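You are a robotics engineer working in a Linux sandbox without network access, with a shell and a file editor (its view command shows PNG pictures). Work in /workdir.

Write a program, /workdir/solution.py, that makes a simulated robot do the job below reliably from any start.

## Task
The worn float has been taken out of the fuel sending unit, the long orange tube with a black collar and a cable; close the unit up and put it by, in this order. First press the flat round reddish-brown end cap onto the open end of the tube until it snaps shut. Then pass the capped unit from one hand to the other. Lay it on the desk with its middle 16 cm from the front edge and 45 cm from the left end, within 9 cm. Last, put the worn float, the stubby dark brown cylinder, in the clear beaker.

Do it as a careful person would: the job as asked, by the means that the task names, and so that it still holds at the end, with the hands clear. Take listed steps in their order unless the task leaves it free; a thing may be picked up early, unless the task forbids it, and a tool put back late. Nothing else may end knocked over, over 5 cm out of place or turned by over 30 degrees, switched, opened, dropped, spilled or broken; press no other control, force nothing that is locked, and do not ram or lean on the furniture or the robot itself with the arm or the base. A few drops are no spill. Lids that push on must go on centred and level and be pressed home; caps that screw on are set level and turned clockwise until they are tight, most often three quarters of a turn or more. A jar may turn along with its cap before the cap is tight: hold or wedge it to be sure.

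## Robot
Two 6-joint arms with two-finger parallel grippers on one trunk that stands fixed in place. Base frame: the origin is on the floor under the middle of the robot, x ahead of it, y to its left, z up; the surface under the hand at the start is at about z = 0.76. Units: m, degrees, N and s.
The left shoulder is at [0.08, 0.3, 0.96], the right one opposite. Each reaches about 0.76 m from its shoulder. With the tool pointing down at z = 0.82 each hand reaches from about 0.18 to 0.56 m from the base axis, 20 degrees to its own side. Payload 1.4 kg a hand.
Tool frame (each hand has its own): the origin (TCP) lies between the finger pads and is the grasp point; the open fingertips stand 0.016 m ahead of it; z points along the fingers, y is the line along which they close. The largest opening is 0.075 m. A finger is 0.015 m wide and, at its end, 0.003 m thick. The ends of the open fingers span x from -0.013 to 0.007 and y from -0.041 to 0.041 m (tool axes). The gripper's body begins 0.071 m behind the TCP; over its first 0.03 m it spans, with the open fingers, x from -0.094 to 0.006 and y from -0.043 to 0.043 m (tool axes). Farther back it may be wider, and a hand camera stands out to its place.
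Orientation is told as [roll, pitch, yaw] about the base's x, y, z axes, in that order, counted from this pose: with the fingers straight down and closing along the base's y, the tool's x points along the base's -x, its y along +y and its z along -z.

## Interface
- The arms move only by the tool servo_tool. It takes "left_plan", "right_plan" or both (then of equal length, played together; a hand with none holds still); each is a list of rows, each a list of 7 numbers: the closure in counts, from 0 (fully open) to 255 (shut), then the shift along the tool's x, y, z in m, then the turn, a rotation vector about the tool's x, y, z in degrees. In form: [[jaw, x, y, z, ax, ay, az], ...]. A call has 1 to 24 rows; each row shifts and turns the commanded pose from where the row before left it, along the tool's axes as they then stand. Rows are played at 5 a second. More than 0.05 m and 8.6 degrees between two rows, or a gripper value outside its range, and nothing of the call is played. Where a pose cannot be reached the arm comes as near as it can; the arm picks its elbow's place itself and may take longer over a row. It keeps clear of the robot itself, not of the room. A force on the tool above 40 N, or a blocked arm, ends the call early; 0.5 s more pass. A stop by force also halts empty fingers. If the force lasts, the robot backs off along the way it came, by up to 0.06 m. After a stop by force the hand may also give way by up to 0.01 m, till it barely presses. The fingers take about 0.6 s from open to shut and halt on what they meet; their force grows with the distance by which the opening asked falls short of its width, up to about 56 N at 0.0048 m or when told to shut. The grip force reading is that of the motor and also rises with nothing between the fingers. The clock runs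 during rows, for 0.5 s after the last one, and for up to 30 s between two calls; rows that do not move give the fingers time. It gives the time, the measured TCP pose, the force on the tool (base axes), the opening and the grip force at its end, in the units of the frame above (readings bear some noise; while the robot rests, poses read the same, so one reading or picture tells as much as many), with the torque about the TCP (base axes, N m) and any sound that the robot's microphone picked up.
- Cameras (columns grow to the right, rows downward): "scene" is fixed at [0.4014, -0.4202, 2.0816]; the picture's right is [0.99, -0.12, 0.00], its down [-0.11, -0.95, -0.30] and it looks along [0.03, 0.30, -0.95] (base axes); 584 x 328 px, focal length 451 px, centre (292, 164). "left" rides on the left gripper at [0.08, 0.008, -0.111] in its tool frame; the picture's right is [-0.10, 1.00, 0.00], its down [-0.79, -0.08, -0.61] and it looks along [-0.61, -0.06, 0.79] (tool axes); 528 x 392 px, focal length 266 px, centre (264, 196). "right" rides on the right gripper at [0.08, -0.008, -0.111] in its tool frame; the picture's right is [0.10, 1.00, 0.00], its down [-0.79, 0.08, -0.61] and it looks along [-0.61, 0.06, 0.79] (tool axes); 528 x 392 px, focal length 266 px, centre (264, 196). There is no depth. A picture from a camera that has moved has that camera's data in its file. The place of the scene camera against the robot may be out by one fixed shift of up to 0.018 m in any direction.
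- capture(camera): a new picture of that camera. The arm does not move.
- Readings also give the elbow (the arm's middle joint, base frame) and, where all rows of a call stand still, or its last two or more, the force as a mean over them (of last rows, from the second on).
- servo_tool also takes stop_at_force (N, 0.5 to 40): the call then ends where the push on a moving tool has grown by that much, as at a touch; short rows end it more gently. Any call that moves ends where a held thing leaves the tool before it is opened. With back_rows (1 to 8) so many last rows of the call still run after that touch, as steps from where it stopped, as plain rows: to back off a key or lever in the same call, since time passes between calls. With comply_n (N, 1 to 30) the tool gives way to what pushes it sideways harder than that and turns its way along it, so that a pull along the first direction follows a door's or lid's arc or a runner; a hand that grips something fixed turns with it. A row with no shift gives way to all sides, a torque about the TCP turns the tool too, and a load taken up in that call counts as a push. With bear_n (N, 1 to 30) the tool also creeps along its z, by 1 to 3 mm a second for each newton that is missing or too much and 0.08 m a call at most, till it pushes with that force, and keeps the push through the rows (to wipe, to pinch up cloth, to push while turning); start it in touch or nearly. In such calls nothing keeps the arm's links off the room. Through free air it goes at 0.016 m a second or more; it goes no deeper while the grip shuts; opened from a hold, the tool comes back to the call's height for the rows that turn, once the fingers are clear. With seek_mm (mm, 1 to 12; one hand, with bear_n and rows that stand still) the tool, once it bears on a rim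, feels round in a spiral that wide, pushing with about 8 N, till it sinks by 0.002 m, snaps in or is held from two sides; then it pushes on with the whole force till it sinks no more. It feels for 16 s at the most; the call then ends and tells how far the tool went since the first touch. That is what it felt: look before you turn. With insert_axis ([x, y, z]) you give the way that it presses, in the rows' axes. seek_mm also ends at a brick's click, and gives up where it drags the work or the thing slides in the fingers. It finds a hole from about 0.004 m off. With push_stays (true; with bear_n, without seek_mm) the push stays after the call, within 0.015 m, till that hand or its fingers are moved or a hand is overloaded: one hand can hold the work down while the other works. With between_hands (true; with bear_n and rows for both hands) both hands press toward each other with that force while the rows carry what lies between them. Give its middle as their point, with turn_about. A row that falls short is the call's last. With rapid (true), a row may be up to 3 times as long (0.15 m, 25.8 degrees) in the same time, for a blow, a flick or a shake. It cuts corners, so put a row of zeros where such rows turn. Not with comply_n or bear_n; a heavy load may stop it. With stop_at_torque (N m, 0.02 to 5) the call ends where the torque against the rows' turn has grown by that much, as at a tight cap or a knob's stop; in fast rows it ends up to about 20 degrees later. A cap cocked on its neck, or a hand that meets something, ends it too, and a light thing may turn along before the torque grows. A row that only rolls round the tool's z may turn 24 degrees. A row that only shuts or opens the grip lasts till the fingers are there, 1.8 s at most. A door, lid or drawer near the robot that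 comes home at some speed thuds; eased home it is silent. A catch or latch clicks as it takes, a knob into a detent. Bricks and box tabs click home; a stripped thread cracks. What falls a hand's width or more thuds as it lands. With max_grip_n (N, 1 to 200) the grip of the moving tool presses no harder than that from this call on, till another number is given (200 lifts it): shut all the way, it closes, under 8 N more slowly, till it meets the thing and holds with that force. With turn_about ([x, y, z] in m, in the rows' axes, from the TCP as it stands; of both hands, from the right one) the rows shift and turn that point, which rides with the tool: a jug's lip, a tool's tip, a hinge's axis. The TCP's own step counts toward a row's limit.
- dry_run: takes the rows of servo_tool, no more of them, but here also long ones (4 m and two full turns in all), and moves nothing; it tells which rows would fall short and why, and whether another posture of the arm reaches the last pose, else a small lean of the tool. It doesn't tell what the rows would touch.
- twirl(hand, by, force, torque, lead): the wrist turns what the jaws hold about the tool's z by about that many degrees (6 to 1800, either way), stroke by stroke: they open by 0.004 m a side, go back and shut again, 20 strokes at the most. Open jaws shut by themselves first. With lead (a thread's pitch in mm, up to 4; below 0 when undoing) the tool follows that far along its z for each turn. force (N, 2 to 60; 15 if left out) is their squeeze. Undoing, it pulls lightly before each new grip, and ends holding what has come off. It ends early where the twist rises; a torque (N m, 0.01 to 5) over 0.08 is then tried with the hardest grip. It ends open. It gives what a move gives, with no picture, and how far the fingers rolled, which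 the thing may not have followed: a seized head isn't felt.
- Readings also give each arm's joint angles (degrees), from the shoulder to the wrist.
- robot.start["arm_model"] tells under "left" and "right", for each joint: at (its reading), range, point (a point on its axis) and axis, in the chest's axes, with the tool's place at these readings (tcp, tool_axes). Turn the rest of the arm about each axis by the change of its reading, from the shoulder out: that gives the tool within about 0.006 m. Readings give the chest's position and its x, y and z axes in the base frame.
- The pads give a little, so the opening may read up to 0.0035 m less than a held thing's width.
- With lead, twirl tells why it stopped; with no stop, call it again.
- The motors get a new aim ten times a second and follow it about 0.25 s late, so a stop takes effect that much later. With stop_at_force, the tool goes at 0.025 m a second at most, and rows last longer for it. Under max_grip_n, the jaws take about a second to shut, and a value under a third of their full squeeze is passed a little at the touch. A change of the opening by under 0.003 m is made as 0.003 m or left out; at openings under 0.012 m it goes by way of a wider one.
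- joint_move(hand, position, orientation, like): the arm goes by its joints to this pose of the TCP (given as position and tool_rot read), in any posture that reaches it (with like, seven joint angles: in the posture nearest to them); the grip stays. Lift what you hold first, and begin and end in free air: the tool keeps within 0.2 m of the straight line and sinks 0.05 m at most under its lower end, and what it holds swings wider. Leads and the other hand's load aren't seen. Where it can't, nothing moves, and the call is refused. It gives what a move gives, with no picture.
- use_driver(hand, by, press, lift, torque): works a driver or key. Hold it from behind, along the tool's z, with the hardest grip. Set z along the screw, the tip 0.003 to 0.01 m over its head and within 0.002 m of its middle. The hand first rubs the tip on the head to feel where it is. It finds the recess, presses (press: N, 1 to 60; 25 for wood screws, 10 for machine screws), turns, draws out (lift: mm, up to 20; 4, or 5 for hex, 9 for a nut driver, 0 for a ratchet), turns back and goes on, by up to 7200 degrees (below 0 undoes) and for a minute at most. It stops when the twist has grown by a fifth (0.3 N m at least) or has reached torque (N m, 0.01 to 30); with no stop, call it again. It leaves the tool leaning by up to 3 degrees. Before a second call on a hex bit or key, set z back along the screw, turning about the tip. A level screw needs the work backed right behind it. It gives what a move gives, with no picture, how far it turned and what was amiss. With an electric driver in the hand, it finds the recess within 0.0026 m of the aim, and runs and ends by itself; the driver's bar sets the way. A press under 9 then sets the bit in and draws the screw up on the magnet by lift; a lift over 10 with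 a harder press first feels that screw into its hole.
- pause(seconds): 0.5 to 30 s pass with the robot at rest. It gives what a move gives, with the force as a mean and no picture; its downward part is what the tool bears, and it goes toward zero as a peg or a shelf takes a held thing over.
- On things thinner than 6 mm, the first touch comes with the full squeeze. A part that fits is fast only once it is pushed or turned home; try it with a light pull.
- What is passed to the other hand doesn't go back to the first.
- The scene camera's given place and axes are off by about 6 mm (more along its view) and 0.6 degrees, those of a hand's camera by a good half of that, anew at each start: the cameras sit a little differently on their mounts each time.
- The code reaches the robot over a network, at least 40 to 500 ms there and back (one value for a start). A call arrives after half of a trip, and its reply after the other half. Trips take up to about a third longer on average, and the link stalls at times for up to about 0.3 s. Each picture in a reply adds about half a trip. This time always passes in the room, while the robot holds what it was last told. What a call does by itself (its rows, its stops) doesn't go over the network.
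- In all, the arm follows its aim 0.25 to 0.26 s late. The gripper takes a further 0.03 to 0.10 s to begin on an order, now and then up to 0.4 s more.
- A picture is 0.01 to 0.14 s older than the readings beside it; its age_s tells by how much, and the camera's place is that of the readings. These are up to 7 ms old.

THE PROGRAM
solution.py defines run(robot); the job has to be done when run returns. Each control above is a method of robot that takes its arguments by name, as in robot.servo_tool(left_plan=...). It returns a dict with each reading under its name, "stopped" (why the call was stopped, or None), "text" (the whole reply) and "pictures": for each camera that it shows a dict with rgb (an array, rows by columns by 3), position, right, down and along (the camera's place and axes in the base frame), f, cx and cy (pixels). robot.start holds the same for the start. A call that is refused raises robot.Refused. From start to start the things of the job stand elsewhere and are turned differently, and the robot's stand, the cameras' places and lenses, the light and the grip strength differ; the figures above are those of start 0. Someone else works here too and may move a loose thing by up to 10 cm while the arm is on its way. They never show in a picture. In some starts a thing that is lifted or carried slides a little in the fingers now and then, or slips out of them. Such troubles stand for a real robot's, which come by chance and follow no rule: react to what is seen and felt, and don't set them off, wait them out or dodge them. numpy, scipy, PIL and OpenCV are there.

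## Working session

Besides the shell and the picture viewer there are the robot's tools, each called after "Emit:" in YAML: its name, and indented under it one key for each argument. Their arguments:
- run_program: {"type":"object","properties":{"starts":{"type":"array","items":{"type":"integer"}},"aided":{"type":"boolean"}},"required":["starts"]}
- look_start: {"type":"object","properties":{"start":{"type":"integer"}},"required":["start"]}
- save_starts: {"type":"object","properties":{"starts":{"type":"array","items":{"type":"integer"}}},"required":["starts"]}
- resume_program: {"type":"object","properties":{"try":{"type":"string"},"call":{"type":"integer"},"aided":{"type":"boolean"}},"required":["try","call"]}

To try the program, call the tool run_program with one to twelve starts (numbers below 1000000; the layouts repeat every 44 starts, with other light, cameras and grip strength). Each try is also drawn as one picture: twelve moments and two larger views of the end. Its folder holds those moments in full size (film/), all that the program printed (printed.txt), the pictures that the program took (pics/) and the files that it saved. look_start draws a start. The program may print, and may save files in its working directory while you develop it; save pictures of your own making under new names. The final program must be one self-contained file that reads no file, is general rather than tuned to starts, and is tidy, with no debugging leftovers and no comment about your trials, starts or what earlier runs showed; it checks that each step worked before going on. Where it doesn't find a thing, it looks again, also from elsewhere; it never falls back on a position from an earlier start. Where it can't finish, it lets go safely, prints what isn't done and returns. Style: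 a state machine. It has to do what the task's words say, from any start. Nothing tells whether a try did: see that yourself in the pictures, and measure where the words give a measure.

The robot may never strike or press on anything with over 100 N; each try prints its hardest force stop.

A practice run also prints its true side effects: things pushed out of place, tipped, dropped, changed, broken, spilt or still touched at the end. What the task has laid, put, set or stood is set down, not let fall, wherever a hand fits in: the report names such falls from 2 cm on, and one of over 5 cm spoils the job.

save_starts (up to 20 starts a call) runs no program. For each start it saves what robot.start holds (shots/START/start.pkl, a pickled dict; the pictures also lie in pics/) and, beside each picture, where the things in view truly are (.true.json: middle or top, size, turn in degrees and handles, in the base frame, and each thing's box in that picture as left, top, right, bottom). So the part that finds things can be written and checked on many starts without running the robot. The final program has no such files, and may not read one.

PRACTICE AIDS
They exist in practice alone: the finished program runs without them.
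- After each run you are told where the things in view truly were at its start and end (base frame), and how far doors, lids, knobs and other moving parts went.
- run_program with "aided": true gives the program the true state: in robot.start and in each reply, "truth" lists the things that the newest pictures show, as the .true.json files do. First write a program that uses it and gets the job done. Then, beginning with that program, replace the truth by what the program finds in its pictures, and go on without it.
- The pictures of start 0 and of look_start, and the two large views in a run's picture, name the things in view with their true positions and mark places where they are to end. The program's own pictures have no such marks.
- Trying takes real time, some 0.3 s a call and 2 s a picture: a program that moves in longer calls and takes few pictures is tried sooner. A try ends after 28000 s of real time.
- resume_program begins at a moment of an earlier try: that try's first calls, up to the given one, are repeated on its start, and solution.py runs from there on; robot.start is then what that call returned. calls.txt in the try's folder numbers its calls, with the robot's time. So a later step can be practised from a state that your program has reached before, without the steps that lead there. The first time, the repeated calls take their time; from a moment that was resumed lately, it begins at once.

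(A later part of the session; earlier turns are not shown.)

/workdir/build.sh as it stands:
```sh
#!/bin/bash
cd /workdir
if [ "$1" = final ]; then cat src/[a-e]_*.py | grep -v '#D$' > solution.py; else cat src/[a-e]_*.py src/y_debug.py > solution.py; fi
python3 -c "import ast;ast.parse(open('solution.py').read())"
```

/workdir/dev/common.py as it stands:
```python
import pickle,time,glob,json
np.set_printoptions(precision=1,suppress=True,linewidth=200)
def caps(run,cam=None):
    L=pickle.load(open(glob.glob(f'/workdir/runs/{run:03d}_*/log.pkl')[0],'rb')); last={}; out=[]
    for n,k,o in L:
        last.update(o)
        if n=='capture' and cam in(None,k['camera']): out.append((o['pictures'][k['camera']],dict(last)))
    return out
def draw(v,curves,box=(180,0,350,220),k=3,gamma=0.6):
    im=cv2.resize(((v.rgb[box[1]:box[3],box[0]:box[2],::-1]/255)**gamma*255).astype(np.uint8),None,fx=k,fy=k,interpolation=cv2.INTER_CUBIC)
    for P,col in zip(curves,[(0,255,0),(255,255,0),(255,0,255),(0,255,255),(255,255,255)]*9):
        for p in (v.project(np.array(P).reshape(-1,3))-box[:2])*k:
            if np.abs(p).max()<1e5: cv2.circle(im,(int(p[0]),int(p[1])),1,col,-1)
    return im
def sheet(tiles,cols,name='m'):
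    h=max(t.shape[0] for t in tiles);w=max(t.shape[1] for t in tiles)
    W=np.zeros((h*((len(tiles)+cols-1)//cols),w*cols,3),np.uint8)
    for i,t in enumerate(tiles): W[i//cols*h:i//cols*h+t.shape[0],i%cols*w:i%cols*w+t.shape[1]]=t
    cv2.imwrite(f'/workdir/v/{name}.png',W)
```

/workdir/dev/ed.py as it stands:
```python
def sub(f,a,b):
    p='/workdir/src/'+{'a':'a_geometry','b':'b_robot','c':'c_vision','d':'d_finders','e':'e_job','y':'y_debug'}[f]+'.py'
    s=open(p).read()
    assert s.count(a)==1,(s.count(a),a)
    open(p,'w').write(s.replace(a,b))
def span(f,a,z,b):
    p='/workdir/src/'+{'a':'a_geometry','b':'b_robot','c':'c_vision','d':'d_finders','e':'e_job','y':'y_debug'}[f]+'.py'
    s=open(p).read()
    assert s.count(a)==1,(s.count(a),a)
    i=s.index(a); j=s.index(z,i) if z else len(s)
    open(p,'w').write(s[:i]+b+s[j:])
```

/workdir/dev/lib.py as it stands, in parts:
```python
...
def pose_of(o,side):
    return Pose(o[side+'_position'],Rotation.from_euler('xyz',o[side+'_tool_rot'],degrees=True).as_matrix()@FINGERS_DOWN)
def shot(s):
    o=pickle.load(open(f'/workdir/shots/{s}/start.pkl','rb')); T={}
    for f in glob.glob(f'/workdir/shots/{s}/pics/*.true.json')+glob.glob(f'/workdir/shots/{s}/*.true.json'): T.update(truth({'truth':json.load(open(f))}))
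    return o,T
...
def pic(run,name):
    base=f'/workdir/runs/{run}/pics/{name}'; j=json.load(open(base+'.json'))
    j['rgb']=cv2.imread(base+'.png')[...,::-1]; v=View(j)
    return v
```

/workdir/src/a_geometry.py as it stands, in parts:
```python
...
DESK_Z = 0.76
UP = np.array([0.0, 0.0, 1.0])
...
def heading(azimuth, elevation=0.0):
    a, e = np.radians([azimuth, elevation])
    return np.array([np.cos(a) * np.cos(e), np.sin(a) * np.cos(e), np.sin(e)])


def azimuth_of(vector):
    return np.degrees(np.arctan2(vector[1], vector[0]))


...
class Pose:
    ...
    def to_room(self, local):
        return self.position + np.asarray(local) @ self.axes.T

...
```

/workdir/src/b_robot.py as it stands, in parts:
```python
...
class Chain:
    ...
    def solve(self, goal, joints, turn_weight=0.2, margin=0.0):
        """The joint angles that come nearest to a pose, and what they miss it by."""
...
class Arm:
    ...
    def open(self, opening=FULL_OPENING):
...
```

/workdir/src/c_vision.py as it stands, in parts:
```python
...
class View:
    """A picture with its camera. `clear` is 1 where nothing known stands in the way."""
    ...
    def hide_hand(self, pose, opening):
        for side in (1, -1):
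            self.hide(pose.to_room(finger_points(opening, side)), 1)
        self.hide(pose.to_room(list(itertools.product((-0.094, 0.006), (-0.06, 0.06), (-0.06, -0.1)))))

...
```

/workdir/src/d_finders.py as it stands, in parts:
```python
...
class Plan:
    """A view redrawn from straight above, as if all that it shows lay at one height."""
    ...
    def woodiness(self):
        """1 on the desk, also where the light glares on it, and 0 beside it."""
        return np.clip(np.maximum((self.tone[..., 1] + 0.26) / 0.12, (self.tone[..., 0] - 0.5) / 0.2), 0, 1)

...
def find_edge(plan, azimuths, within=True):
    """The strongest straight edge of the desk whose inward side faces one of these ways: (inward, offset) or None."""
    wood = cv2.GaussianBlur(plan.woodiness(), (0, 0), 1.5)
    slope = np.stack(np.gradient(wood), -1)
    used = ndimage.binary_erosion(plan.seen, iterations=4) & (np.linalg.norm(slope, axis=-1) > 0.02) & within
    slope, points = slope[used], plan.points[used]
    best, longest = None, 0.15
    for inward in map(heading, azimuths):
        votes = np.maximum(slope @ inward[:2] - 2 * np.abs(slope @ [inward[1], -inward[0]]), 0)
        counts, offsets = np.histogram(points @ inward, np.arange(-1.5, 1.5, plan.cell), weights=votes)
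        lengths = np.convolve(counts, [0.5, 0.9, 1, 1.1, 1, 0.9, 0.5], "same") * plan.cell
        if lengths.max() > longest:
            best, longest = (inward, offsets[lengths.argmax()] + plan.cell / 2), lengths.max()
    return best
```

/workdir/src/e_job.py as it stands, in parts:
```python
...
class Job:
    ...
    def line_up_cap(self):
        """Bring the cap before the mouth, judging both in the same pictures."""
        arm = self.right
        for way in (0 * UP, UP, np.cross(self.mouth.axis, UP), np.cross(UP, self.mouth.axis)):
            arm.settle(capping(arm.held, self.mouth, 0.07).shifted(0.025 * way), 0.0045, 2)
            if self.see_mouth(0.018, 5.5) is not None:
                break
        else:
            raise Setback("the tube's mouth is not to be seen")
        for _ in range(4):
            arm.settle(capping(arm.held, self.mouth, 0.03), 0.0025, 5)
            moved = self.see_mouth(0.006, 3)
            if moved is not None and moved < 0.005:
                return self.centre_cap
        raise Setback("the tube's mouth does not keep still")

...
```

```bash
cd /workdir && cat > dev/corner.py <<'E'
exec(open('/workdir/dev/lib.py').read())
def corner(vs,wide):
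    front=None
    for k,view in enumerate(vs):
        plan = Plan(view, view.origin + 0.3 * view.axes[:, 2], DESK_Z, min(view.origin[2] - DESK_Z, 1.1), 0.004)
        front = front or find_edge(plan, np.arange(-70, 70, 0.5))
        if front:
            inward, offset = front
            depth, along = plan.points @ inward - offset, np.cross(inward, UP)
            end = find_edge(plan, azimuth_of(along) + (np.arange(-8, 8.1, 0.5) if wide else np.zeros(1)), (depth > 0) & (depth < 0.7))
            if end:
                c = np.linalg.solve([inward, end[0], UP], [offset, end[1], DESK_Z])
                return k,Pose(c, np.column_stack([along, inward, UP])).to_room([.45,.16,0]),azimuth_of(end[0])-azimuth_of(along)
    return None
def goal(T):
    d=T['desk front']; return np.array(d['top'])-0.35*heading(d['yaw'])+0.028*heading(d['yaw']+90)
G={}
for s in sorted(map(int,os.listdir('shots'))):
    o,T=shot(s)
    if 'desk front' in T: G[s]=goal(T)
import sys
for d in sorted(glob.glob('runs/05[3]_*')+glob.glob('runs/04[6-9]_*')):
    s=int(d.split('start')[1]); run=d.split('/')[1]
    names=sorted(os.path.basename(p)[:-4] for p in glob.glob(d+'/pics/*.png'))
    names=[n for n in names if 3<=int(n[:3])<30]
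    i=[k for k,n in enumerate(names) if 'scene' in n][0]; names=names[i:]
    names=[names[0]]+list(itertools.takewhile(lambda n:'left' in n,names[1:]))
    vs=[pic(run,n) for n in names]
    a,b=corner(vs,0),corner(vs,1)
    print(run,len(vs),a and (a[0],a[1]),b and (b[0],b[1],round(b[2],1)), a and b and ((a[1]-b[1])*1e3).round(0))
E
python3 dev/corner.py
```

```text
046_start2 1 (0, array([ 0.441, -0.034,  0.76 ])) (0, array([ 0.44, -0.04,  0.76]), np.float64(0.5)) [1. 5. 0.]
046_start200 1 (0, array([0.465, 0.105, 0.76 ])) (0, array([0.464, 0.107, 0.76 ]), np.float64(-0.5)) [ 0. -1.  0.]
046_start201 2 (1, array([0.497, 0.053, 0.76 ])) (1, array([0.497, 0.055, 0.76 ]), np.float64(-1.0)) [ 0. -2.  0.]
046_start202 1 (0, array([0.481, 0.088, 0.76 ])) (0, array([0.481, 0.088, 0.76 ]), np.float64(0.0)) [0. 0. 0.]
046_start203 1 (0, array([0.456, 0.124, 0.76 ])) (0, array([0.456, 0.122, 0.76 ]), np.float64(1.0)) [-0.  3.  0.]
046_start204 1 (0, array([0.454, 0.048, 0.76 ])) (0, array([0.454, 0.053, 0.76 ]), np.float64(-0.5)) [ 0. -5.  0.]
046_start205 1 (0, array([ 0.473, -0.025,  0.76 ])) (0, array([ 0.474, -0.02 ,  0.76 ]), np.float64(-0.5)) [-0. -5.  0.]
046_start206 1 (0, array([0.517, 0.046, 0.76 ])) (0, array([0.517, 0.047, 0.76 ]), np.float64(-0.5)) [ 0. -1.  0.]
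047_start207 2 (1, array([0.511, 0.048, 0.76 ])) (1, array([0.511, 0.048, 0.76 ]), np.float64(0.0)) [0. 0. 0.]
047_start208 1 (0, array([0.441, 0.092, 0.76 ])) (0, array([0.441, 0.092, 0.76 ]), np.float64(0.0)) [0. 0. 0.]
047_start209 2 (1, array([0.44 , 0.058, 0.76 ])) (1, array([0.44 , 0.058, 0.76 ]), np.float64(0.0)) [0. 0. 0.]
047_start210 1 (0, array([0.464, 0.028, 0.76 ])) (0, array([0.464, 0.028, 0.76 ]), np.float64(0.0)) [0. 0. 0.]
047_start211 1 (0, array([0.502, 0.044, 0.76 ])) (0, array([0.502, 0.038, 0.76 ]), np.float64(1.0)) [0. 6. 0.]
047_start212 1 (0, array([0.463, 0.068, 0.76 ])) (0, array([0.463, 0.068, 0.76 ]), np.float64(0.0)) [0. 0. 0.]
047_start213 1 (0, array([ 0.51 , -0.021,  0.76 ])) (0, array([ 0.511, -0.015,  0.76 ]), np.float64(-1.0)) [-1. -6.  0.]
047_start214 1 (0, array([0.529, 0.076, 0.76 ])) (0, array([0.528, 0.082, 0.76 ]), np.float64(-1.0)) [ 1. -6.  0.]
047_start215 1 (0, array([0.49 , 0.017, 0.76 ])) (0, array([0.49 , 0.016, 0.76 ]), np.float64(0.5)) [0. 1. 0.]
047_start216 1 (0, array([0.508, 0.086, 0.76 ])) (0, array([0.507, 0.091, 0.76 ]), np.float64(-0.5)) [ 1. -5.  0.]
047_start217 1 (0, array([0.502, 0.049, 0.76 ])) (0, array([0.502, 0.051, 0.76 ]), np.float64(-0.5)) [-0. -1.  0.]
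047_start218 1 (0, array([0.452, 0.056, 0.76 ])) (0, array([0.452, 0.056, 0.76 ]), np.float64(0.0)) [0. 0. 0.]
048_start213 1 (0, array([ 0.51 , -0.021,  0.76 ])) (0, array([ 0.511, -0.015,  0.76 ]), np.float64(-1.0)) [-1. -6.  0.]
048_start219 1 (0, array([0.426, 0.076, 0.76 ])) (0, array([0.426, 0.076, 0.76 ]), np.float64(0.0)) [0. 0. 0.]
048_start220 2 (1, array([0.493, 0.032, 0.76 ])) (1, array([0.492, 0.029, 0.76 ]), np.float64(1.5)) [0. 3. 0.]
048_start221 1 (0, array([0.462, 0.097, 0.76 ])) (0, array([0.463, 0.096, 0.76 ]), np.float64(0.5)) [-0.  1.  0.]
048_start222 1 (0, array([ 0.448, -0.039,  0.76 ])) (0, array([ 0.449, -0.032,  0.76 ]), np.float64(-1.0)) [-1. -7.  0.]
048_start223 2 (1, array([0.526, 0.009, 0.76 ])) (1, array([0.526, 0.012, 0.76 ]), np.float64(-1.5)) [ 0. -3.  0.]
048_start224 2 (1, array([0.48 , 0.061, 0.76 ])) (1, array([0.48 , 0.061, 0.76 ]), np.float64(0.0)) [0. 0. 0.]
048_start225 1 (0, array([0.463, 0.057, 0.76 ])) (0, array([0.463, 0.058, 0.76 ]), np.float64(-0.5)) [ 0. -1.  0.]
048_start226 1 (0, array([0.488, 0.042, 0.76 ])) (0, array([0.488, 0.042, 0.76 ]), np.float64(0.0)) [0. 0. 0.]
048_start227 1 (0, array([0.422, 0.01 , 0.76 ])) (0, array([0.422, 0.01 , 0.76 ]), np.float64(0.0)) [0. 0. 0.]
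048_start228 1 (0, array([0.478, 0.022, 0.76 ])) (0, array([0.478, 0.022, 0.76 ]), np.float64(0.0)) [0. 0. 0.]
048_start229 1 (0, array([0.429, 0.101, 0.76 ])) (0, array([0.429, 0.099, 0.76 ]), np.float64(0.5)) [-0.  2.  0.]
049_start220 2 (1, array([0.492, 0.028, 0.76 ])) (1, array([0.492, 0.024, 0.76 ]), np.float64(2.0)) [0. 4. 0.]
049_start230 1 (0, array([0.51 , 0.109, 0.76 ])) (0, array([0.511, 0.108, 0.76 ]), np.float64(0.5)) [-0.  1.  0.]
049_start231 1 (0, array([0.528, 0.066, 0.76 ])) (0, array([0.528, 0.066, 0.76 ]), np.float64(0.0)) [0. 0. 0.]
049_start232 1 (0, array([0.493, 0.095, 0.76 ])) (0, array([0.493, 0.094, 0.76 ]), np.float64(0.5)) [0. 1. 0.]
049_start233 1 (0, array([0.468, 0.096, 0.76 ])) (0, array([0.468, 0.096, 0.76 ]), np.float64(0.0)) [0. 0. 0.]
049_start234 1 (0, array([ 0.486, -0.031,  0.76 ])) (0, array([ 0.486, -0.03 ,  0.76 ]), np.float64(-0.5)) [-0. -1.  0.]
049_start235 1 (0, array([0.475, 0.011, 0.76 ])) (0, array([0.475, 0.01 , 0.76 ]), np.float64(0.5)) [0. 1. 0.]
049_start236 1 (0, array([0.425, 0.033, 0.76 ])) (0, array([0.425, 0.033, 0.76 ]), np.float64(0.0)) [0. 0. 0.]
049_start237 1 (0, array([0.441, 0.123, 0.76 ])) (0, array([0.44 , 0.128, 0.76 ]), np.float64(-0.5)) [ 0. -5.  0.]
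049_start238 1 (0, array([0.498, 0.078, 0.76 ])) (0, array([0.498, 0.079, 0.76 ]), np.float64(-0.5)) [-0. -1.  0.]
049_start239 1 (0, array([0.499, 0.02 , 0.76 ])) (0, array([0.5  , 0.021, 0.76 ]), np.float64(-0.5)) [-0. -1.  0.]
049_start240 1 (0, array([0.488, 0.177, 0.76 ])) (0, array([0.488, 0.176, 0.76 ]), np.float64(0.5)) [-0.  1.  0.]
053_start241 9 (8, array([0.346, 0.337, 0.76 ])) (7, array([0.537, 0.113, 0.76 ]), np.float64(-8.0)) [-192.  224.    0.]
053_start242 1 (0, array([0.473, 0.072, 0.76 ])) (0, array([0.473, 0.072, 0.76 ]), np.float64(0.0)) [0. 0. 0.]
053_start243 1 (0, array([0.484, 0.123, 0.76 ])) (0, array([0.484, 0.117, 0.76 ]), np.float64(1.0)) [-1.  6.  0.]
053_start244 9 (8, array([0.47 , 0.066, 0.76 ])) (1, array([0.465, 0.103, 0.76 ]), np.float64(-6.0)) [  4. -38.   0.]
053_start245 1 (0, array([0.486, 0.048, 0.76 ])) (0, array([0.486, 0.049, 0.76 ]), np.float64(-0.5)) [ 0. -1.  0.]
053_start246 1 (0, array([0.48 , 0.101, 0.76 ])) (0, array([0.48 , 0.099, 0.76 ]), np.float64(0.5)) [-0.  1.  0.]
053_start247 1 (0, array([0.453, 0.12 , 0.76 ])) (0, array([0.453, 0.12 , 0.76 ]), np.float64(0.0)) [0. 0. 0.]
053_start248 2 (1, array([0.466, 0.048, 0.76 ])) (1, array([0.466, 0.053, 0.76 ]), np.float64(-0.5)) [ 0. -5.  0.]
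053_start249 1 (0, array([ 0.486, -0.022,  0.76 ])) (0, array([ 0.486, -0.022,  0.76 ]), np.float64(0.0)) [0. 0. 0.]
053_start250 2 (1, array([0.525, 0.038, 0.76 ])) (1, array([0.525, 0.044, 0.76 ]), np.float64(-3.5)) [ 0. -7.  0.]
053_start251 1 (0, array([0.49 , 0.042, 0.76 ])) (0, array([0.49 , 0.042, 0.76 ]), np.float64(0.0)) [0. 0. 0.]
053_start252 1 (0, array([0.433, 0.096, 0.76 ])) (0, array([0.433, 0.101, 0.76 ]), np.float64(-0.5)) [ 0. -6.  0.]
```

```bash
cd /workdir && cat runs/053_start241/printed.txt; cat runs/053_start244/printed.txt; python3 - <<'E'
exec(open('/workdir/dev/lib.py').read())
run='053_start241'
names=sorted(os.path.basename(p)[:-4] for p in glob.glob(f'runs/{run}/pics/*.png'))
print(names)
names=[n for n in names if 3<=int(n[:3])<30]
sheet([cv2.resize(cv2.imread(f'runs/{run}/pics/{n}.png'),(440,327)) for n in names[:9]],3)
for s in (109,153,112,156):
    o,T=shot(s); d=T['desk front']; print(s,d,np.array(d['top'])-0.35*heading(d['yaw'])+0.028*heading(d['yaw']+90))
E
```

```text
take_unit: the unit is stuck fast and would have to be forced
Not done: press the cap onto the tube
Not done: pass the unit to the other hand
Not done: lay the unit at its place
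Not done: put the float in the beaker
survey: the desk's front left corner is not to be seen
['000_left', '000_right', '000_scene', '001_left', '002_right', '008_scene', '010_left', '012_left', '015_left', '017_left', '019_left', '022_left', '024_left', '026_left', '029_scene', '033_right', '035_right', '037_right', '047_right', '050_scene', '053_left', '056_left', '058_left']Traceback (most recent call last):
  File "<stdin>", line 8, in <module>
  File "<string>", line 12, in shot
FileNotFoundError: [Errno 2] No such file or directory: '/workdir/shots/109/start.pkl'
```

View /workdir/v/m.png

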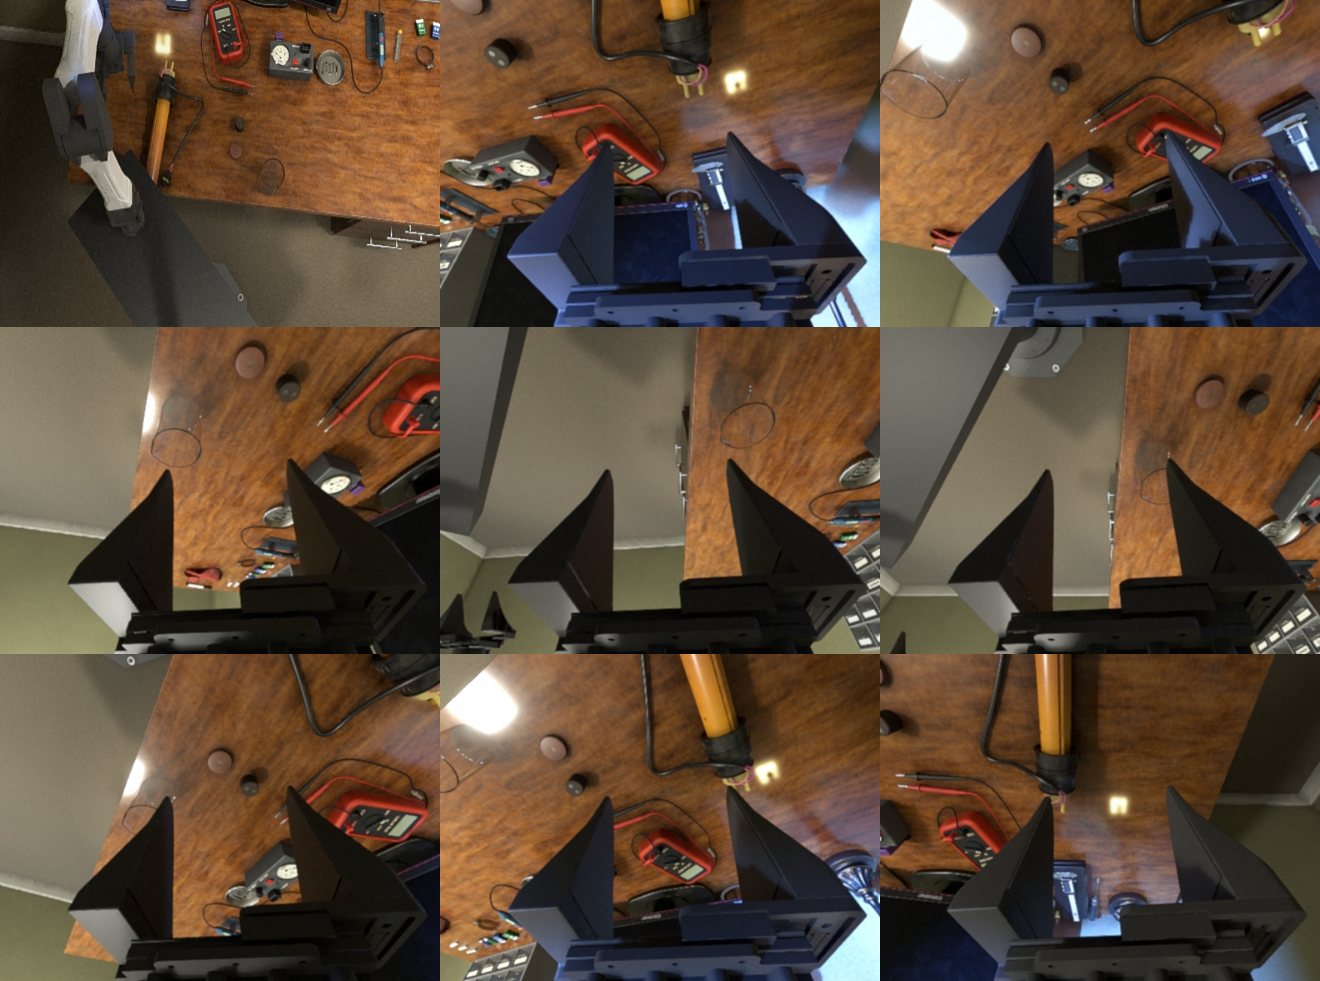

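```bash
cd /workdir && cat > dev/corner2.py <<'E'
src=open('/workdir/dev/corner.py').read()
exec(src[:src.index('G={}')])
o,_=shot(100); v0=View(o['pictures']['left']); p0=pose_of(o,'left')
rel_axes=v0.axes.T@p0.axes; rel_pos=(p0.position-v0.origin)@v0.axes
def hand(v):
    v.hide_hand(Pose(v.origin+v.axes@rel_pos,v.axes@rel_axes),0.075); return v
def lengths(plan,azimuths,within):
    wood = cv2.GaussianBlur(plan.woodiness(), (0, 0), 1.5)
    slope = np.stack(np.gradient(wood), -1)
    used = ndimage.binary_erosion(plan.seen, iterations=4) & (np.linalg.norm(slope, axis=-1) > 0.02) & within
    slope, points = slope[used], plan.points[used]; out=[]
    for a in azimuths:
        inward=heading(a)
        votes = np.maximum(slope @ inward[:2] - 2 * np.abs(slope @ [inward[1], -inward[0]]), 0)
        counts, offsets = np.histogram(points @ inward, np.arange(-1.5, 1.5, plan.cell), weights=votes)
        L = np.convolve(counts, [0.5, 0.9, 1, 1.1, 1, 0.9, 0.5], "same") * plan.cell
        out.append((L.max(),a,offsets[L.argmax()]))
    return max(out)
for d in sorted(glob.glob('runs/05[3]_*')+glob.glob('runs/04[0-9]_*')):
    s=int(d.split('start')[1]); run=d.split('/')[1]
    names=sorted(os.path.basename(p)[:-4] for p in glob.glob(d+'/pics/*.png'))
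    names=[n for n in names if 3<=int(n[:3])<30]
    if not any('scene' in n for n in names): continue
    i=[k for k,n in enumerate(names) if 'scene' in n][0]; names=names[i:]
    names=[names[0]]+list(itertools.takewhile(lambda n:'left' in n,names[1:]))
    if len(names)<2: continue
    vs=[pic(run,n) for n in names]; [hand(v) for v in vs[1:]]
    front=None; row=[]
    for view in vs:
        plan = Plan(view, view.origin + 0.3 * view.axes[:, 2], DESK_Z, min(view.origin[2] - DESK_Z, 1.1), 0.004)
        front = front or find_edge(plan, np.arange(-70, 70, 0.5))
        inward, offset = front
        depth, along = plan.points @ inward - offset, np.cross(inward, UP)
        L,a,off=lengths(plan,azimuth_of(along)+np.arange(-8,8.1,.5),(depth > 0) & (depth < 0.7))
        e=heading(a); w=plan.woodiness(); beyond=(plan.points@e-off<-0.01)&(plan.points@e-off>-0.15)&plan.seen&(depth>0)&(depth<0.7)
        row.append(f'{L:.2f}/{a-azimuth_of(along):.0f}/{off:.2f}/w{w[beyond].mean():.2f}')
    print(run,*row)
E
python3 dev/corner2.py 2>&1 | grep -v -i warn
```

```text
043_start21 0.11/8/-0.38/w0.01 0.13/-2/-0.14/w0.72 0.03/8/-0.03/w0.84 0.02/2/0.29/w0.90 0.00/-7/0.21/w0.99 0.20/4/-0.42/w0.00
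046_start201 0.12/6/-0.11/w0.84 0.27/-1/-0.50/w0.00
047_start207 0.08/-2/0.49/w0.86 0.21/0/-0.54/w0.00
047_start209 0.09/-1/0.51/w0.84 0.25/0/-0.54/w0.03
048_start220 0.08/-4/-0.25/w0.85 0.17/2/-0.52/w0.00
048_start223 0.07/2/0.66/w0.86 0.22/-1/-0.46/w0.00
048_start224 0.13/-2/-0.17/w0.79 0.24/0/-0.50/w0.07
049_start220 0.08/-4/-0.25/w0.85 0.17/2/-0.52/w0.00
053_start241 0.12/8/-0.20/w0.48 0.12/-1/-0.14/w0.71 0.03/8/-0.04/w0.81 0.02/3/0.28/w0.88 0.00/-8/0.20/w0.98 0.01/-8/0.05/w0.96 0.04/8/0.18/w0.88 0.05/8/0.20/w0.88 0.24/6/-0.42/w0.00
053_start244 0.13/6/-0.10/w0.83 0.30/-6/-0.53/w0.18 0.22/-7/-0.56/w0.10 0.05/8/-0.22/w0.87 0.03/8/-0.04/w0.68 0.04/8/-0.06/w0.76 0.25/-8/-0.57/w0.16 0.33/-6/-0.53/w0.13 0.26/-6/-0.51/w0.00
053_start248 0.10/2/-0.48/w0.00 0.24/-0/-0.50/w0.03
053_start250 0.09/0/-0.48/w0.00 0.22/-4/-0.50/w0.04
```

```bash
cd /workdir && cat > dev/corner3.py <<'E'
src=open('/workdir/dev/corner2.py').read()
exec(src[:src.index('for d in sorted')])
R=[]
for d in sorted(glob.glob('runs/05[3]_*')+glob.glob('runs/04[0-9]_*')+glob.glob('runs/03[0-9]_*')):
    s=int(d.split('start')[1]); run=d.split('/')[1]
    names=sorted(os.path.basename(p)[:-4] for p in glob.glob(d+'/pics/*scene.png'))
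    names=[n for n in names if 3<=int(n[:3])<30]
    if not names: continue
    view=pic(run,names[0])
    plan = Plan(view, view.origin + 0.3 * view.axes[:, 2], DESK_Z, min(view.origin[2] - DESK_Z, 1.1), 0.004)
    inward, offset = find_edge(plan, np.arange(-70, 70, 0.5))
    depth, along = plan.points @ inward - offset, np.cross(inward, UP)
    w=plan.woodiness()
    wf=w[(depth<-0.01)&(depth>-0.15)&plan.seen].mean()
    L,a,off=lengths(plan,azimuth_of(along)+np.arange(-8,8.1,.5),(depth > 0) & (depth < 0.7))
    e=heading(a); beyond=(plan.points@e-off<-0.01)&(plan.points@e-off>-0.15)&plan.seen&(depth>0)&(depth<0.7)
    R.append((round(L,2),run,round(a-azimuth_of(along),1),round(off,2),round(float(w[beyond].mean()),2),round(float(wf),2)))
print(len(R),'max front',max(r[5] for r in R))
for r in sorted(R): 
    if r[0]<0.2 or r[4]>0.12 or abs(r[2])>1.5: print(*r)
E
python3 dev/corner3.py 2>&1 | grep -v -i warn
```

```text
105 max front 0.15
0.07 048_start223 2.5 0.66 0.86 0.02
0.08 047_start207 -2.0 0.49 0.86 0.02
0.08 048_start220 -4.0 -0.25 0.85 0.02
0.08 049_start220 -4.0 -0.25 0.85 0.02
0.09 047_start209 -1.0 0.51 0.84 0.03
0.09 053_start250 0.5 -0.48 0.0 0.01
0.1 053_start248 1.5 -0.48 0.0 0.02
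0.11 043_start21 8.0 -0.38 0.01 0.04
0.12 037_start28 0.0 -0.47 0.0 0.03
0.12 046_start201 5.5 -0.11 0.84 0.01
0.12 053_start241 8.0 -0.2 0.48 0.03
0.13 048_start224 -1.5 -0.17 0.79 0.04
0.13 053_start244 6.0 -0.1 0.83 0.02
0.15 034_start65 5.0 -0.38 0.34 0.15
0.15 035_start65 5.0 -0.38 0.34 0.15
0.17 031_start7 0.0 -0.46 0.0 0.01
0.17 032_start7 0.0 -0.46 0.0 0.01
0.18 049_start236 0.0 -0.45 0.0 0.02
0.19 037_start24 0.0 -0.5 0.0 0.02
```

```bash
cd /workdir && python3 - <<'E'
exec(open('dev/ed.py').read())
sub('d','''    """The strongest straight edge of the desk whose inward side faces one of these ways: (inward, offset) or None."""''','''    """The longest straight end of the wood whose inward side faces one of these ways: (inward, offset) or None."""''')
sub('d',"""            best, longest = (inward, offsets[lengths.argmax()] + plan.cell / 2), lengths.max()
""","""            offset = offsets[lengths.argmax()] + plan.cell / 2
            beyond = plan.seen & within & (np.abs(plan.points @ inward - offset + 0.08) < 0.07)
            if wood[beyond].sum() < 0.3 * beyond.sum():
                best, longest = (inward, offset), lengths.max()
""")
E
cat > dev/corner4.py <<'E'
src=open('/workdir/dev/corner2.py').read()
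exec(src[:src.index('for d in sorted')])
G={}
for s in sorted(map(int,os.listdir('shots'))):
    try: o,T=shot(s)
    except Exception: continue
    if 'desk front' in T: G[s]=goal(T)
for d in sorted(glob.glob('runs/05[3]_*')+glob.glob('runs/04[0-9]_*')+glob.glob('runs/03[0-9]_*')):
    s=int(d.split('start')[1]); run=d.split('/')[1]
    names=sorted(os.path.basename(p)[:-4] for p in glob.glob(d+'/pics/*.png'))
    names=[n for n in names if 3<=int(n[:3])<30]
    if not any('scene' in n for n in names): continue
    i=[k for k,n in enumerate(names) if 'scene' in n][0]; names=names[i:]
    names=[names[0]]+list(itertools.takewhile(lambda n:'left' in n,names[1:]))
    vs=[pic(run,n) for n in names]; [hand(v) for v in vs[1:]]
    t=time.time(); b=corner(vs,1); t=time.time()-t
    g=G.get(s,G.get(s%44))
    e=b and g is not None and ((b[1]-g)*1e3).round(0)
    if b is None or b[0]>0 or (g is not None and np.linalg.norm(e)>25): print(run,len(vs),b and (b[0],b[1],round(b[2],1)),e,round(t,2))
E
python3 dev/corner4.py
```

```text
034_start65 6 (5, array([0.368, 0.311, 0.76 ]), np.float64(5.0)) [-4. -5.  0.] 0.22
035_start65 6 (5, array([0.365, 0.315, 0.76 ]), np.float64(4.5)) [-7. -1.  0.] 0.21
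037_start28 2 (1, array([0.461, 0.052, 0.76 ]), np.float64(-1.5)) [9. 7. 0.] 0.19
037_start32 1 (0, array([0.429, 0.124, 0.76 ]), np.float64(0.0)) [-2. 27.  0.] 0.15
043_start21 6 (5, array([0.373, 0.318, 0.76 ]), np.float64(4.5)) [1. 2. 0.] 0.18
044_start4 1 (0, array([0.477, 0.039, 0.76 ]), np.float64(0.5)) [  2. -26.   0.] 0.11
046_start201 2 (1, array([0.497, 0.055, 0.76 ]), np.float64(-1.0)) False 0.22
047_start207 2 (1, array([0.511, 0.047, 0.76 ]), np.float64(0.5)) [2. 9. 0.] 0.2
047_start209 2 (1, array([0.44 , 0.058, 0.76 ]), np.float64(0.0)) [3. 2. 0.] 0.2
048_start220 2 (1, array([0.492, 0.028, 0.76 ]), np.float64(2.0)) [-16.  -1.   0.] 0.2
048_start223 2 (1, array([0.526, 0.011, 0.76 ]), np.float64(-1.0)) False 0.18
048_start224 2 (1, array([0.48 , 0.061, 0.76 ]), np.float64(0.0)) [ 5. -5.  0.] 0.15
049_start220 2 (1, array([0.492, 0.028, 0.76 ]), np.float64(2.0)) [-16.  -1.   0.] 0.21
053_start241 9 (8, array([0.363, 0.317, 0.76 ]), np.float64(5.5)) [-8.  1.  0.] 0.23
053_start244 9 (1, array([0.465, 0.103, 0.76 ]), np.float64(-6.0)) [7. 5. 0.] 0.24
053_start248 2 (1, array([0.466, 0.053, 0.76 ]), np.float64(-0.5)) [14.  8.  0.] 0.18
053_start250 2 (1, array([0.525, 0.044, 0.76 ]), np.float64(-3.5)) [19. -0.  0.] 0.17
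```

```bash
cd /workdir && ./build.sh && echo ok
```

```text
ok
```

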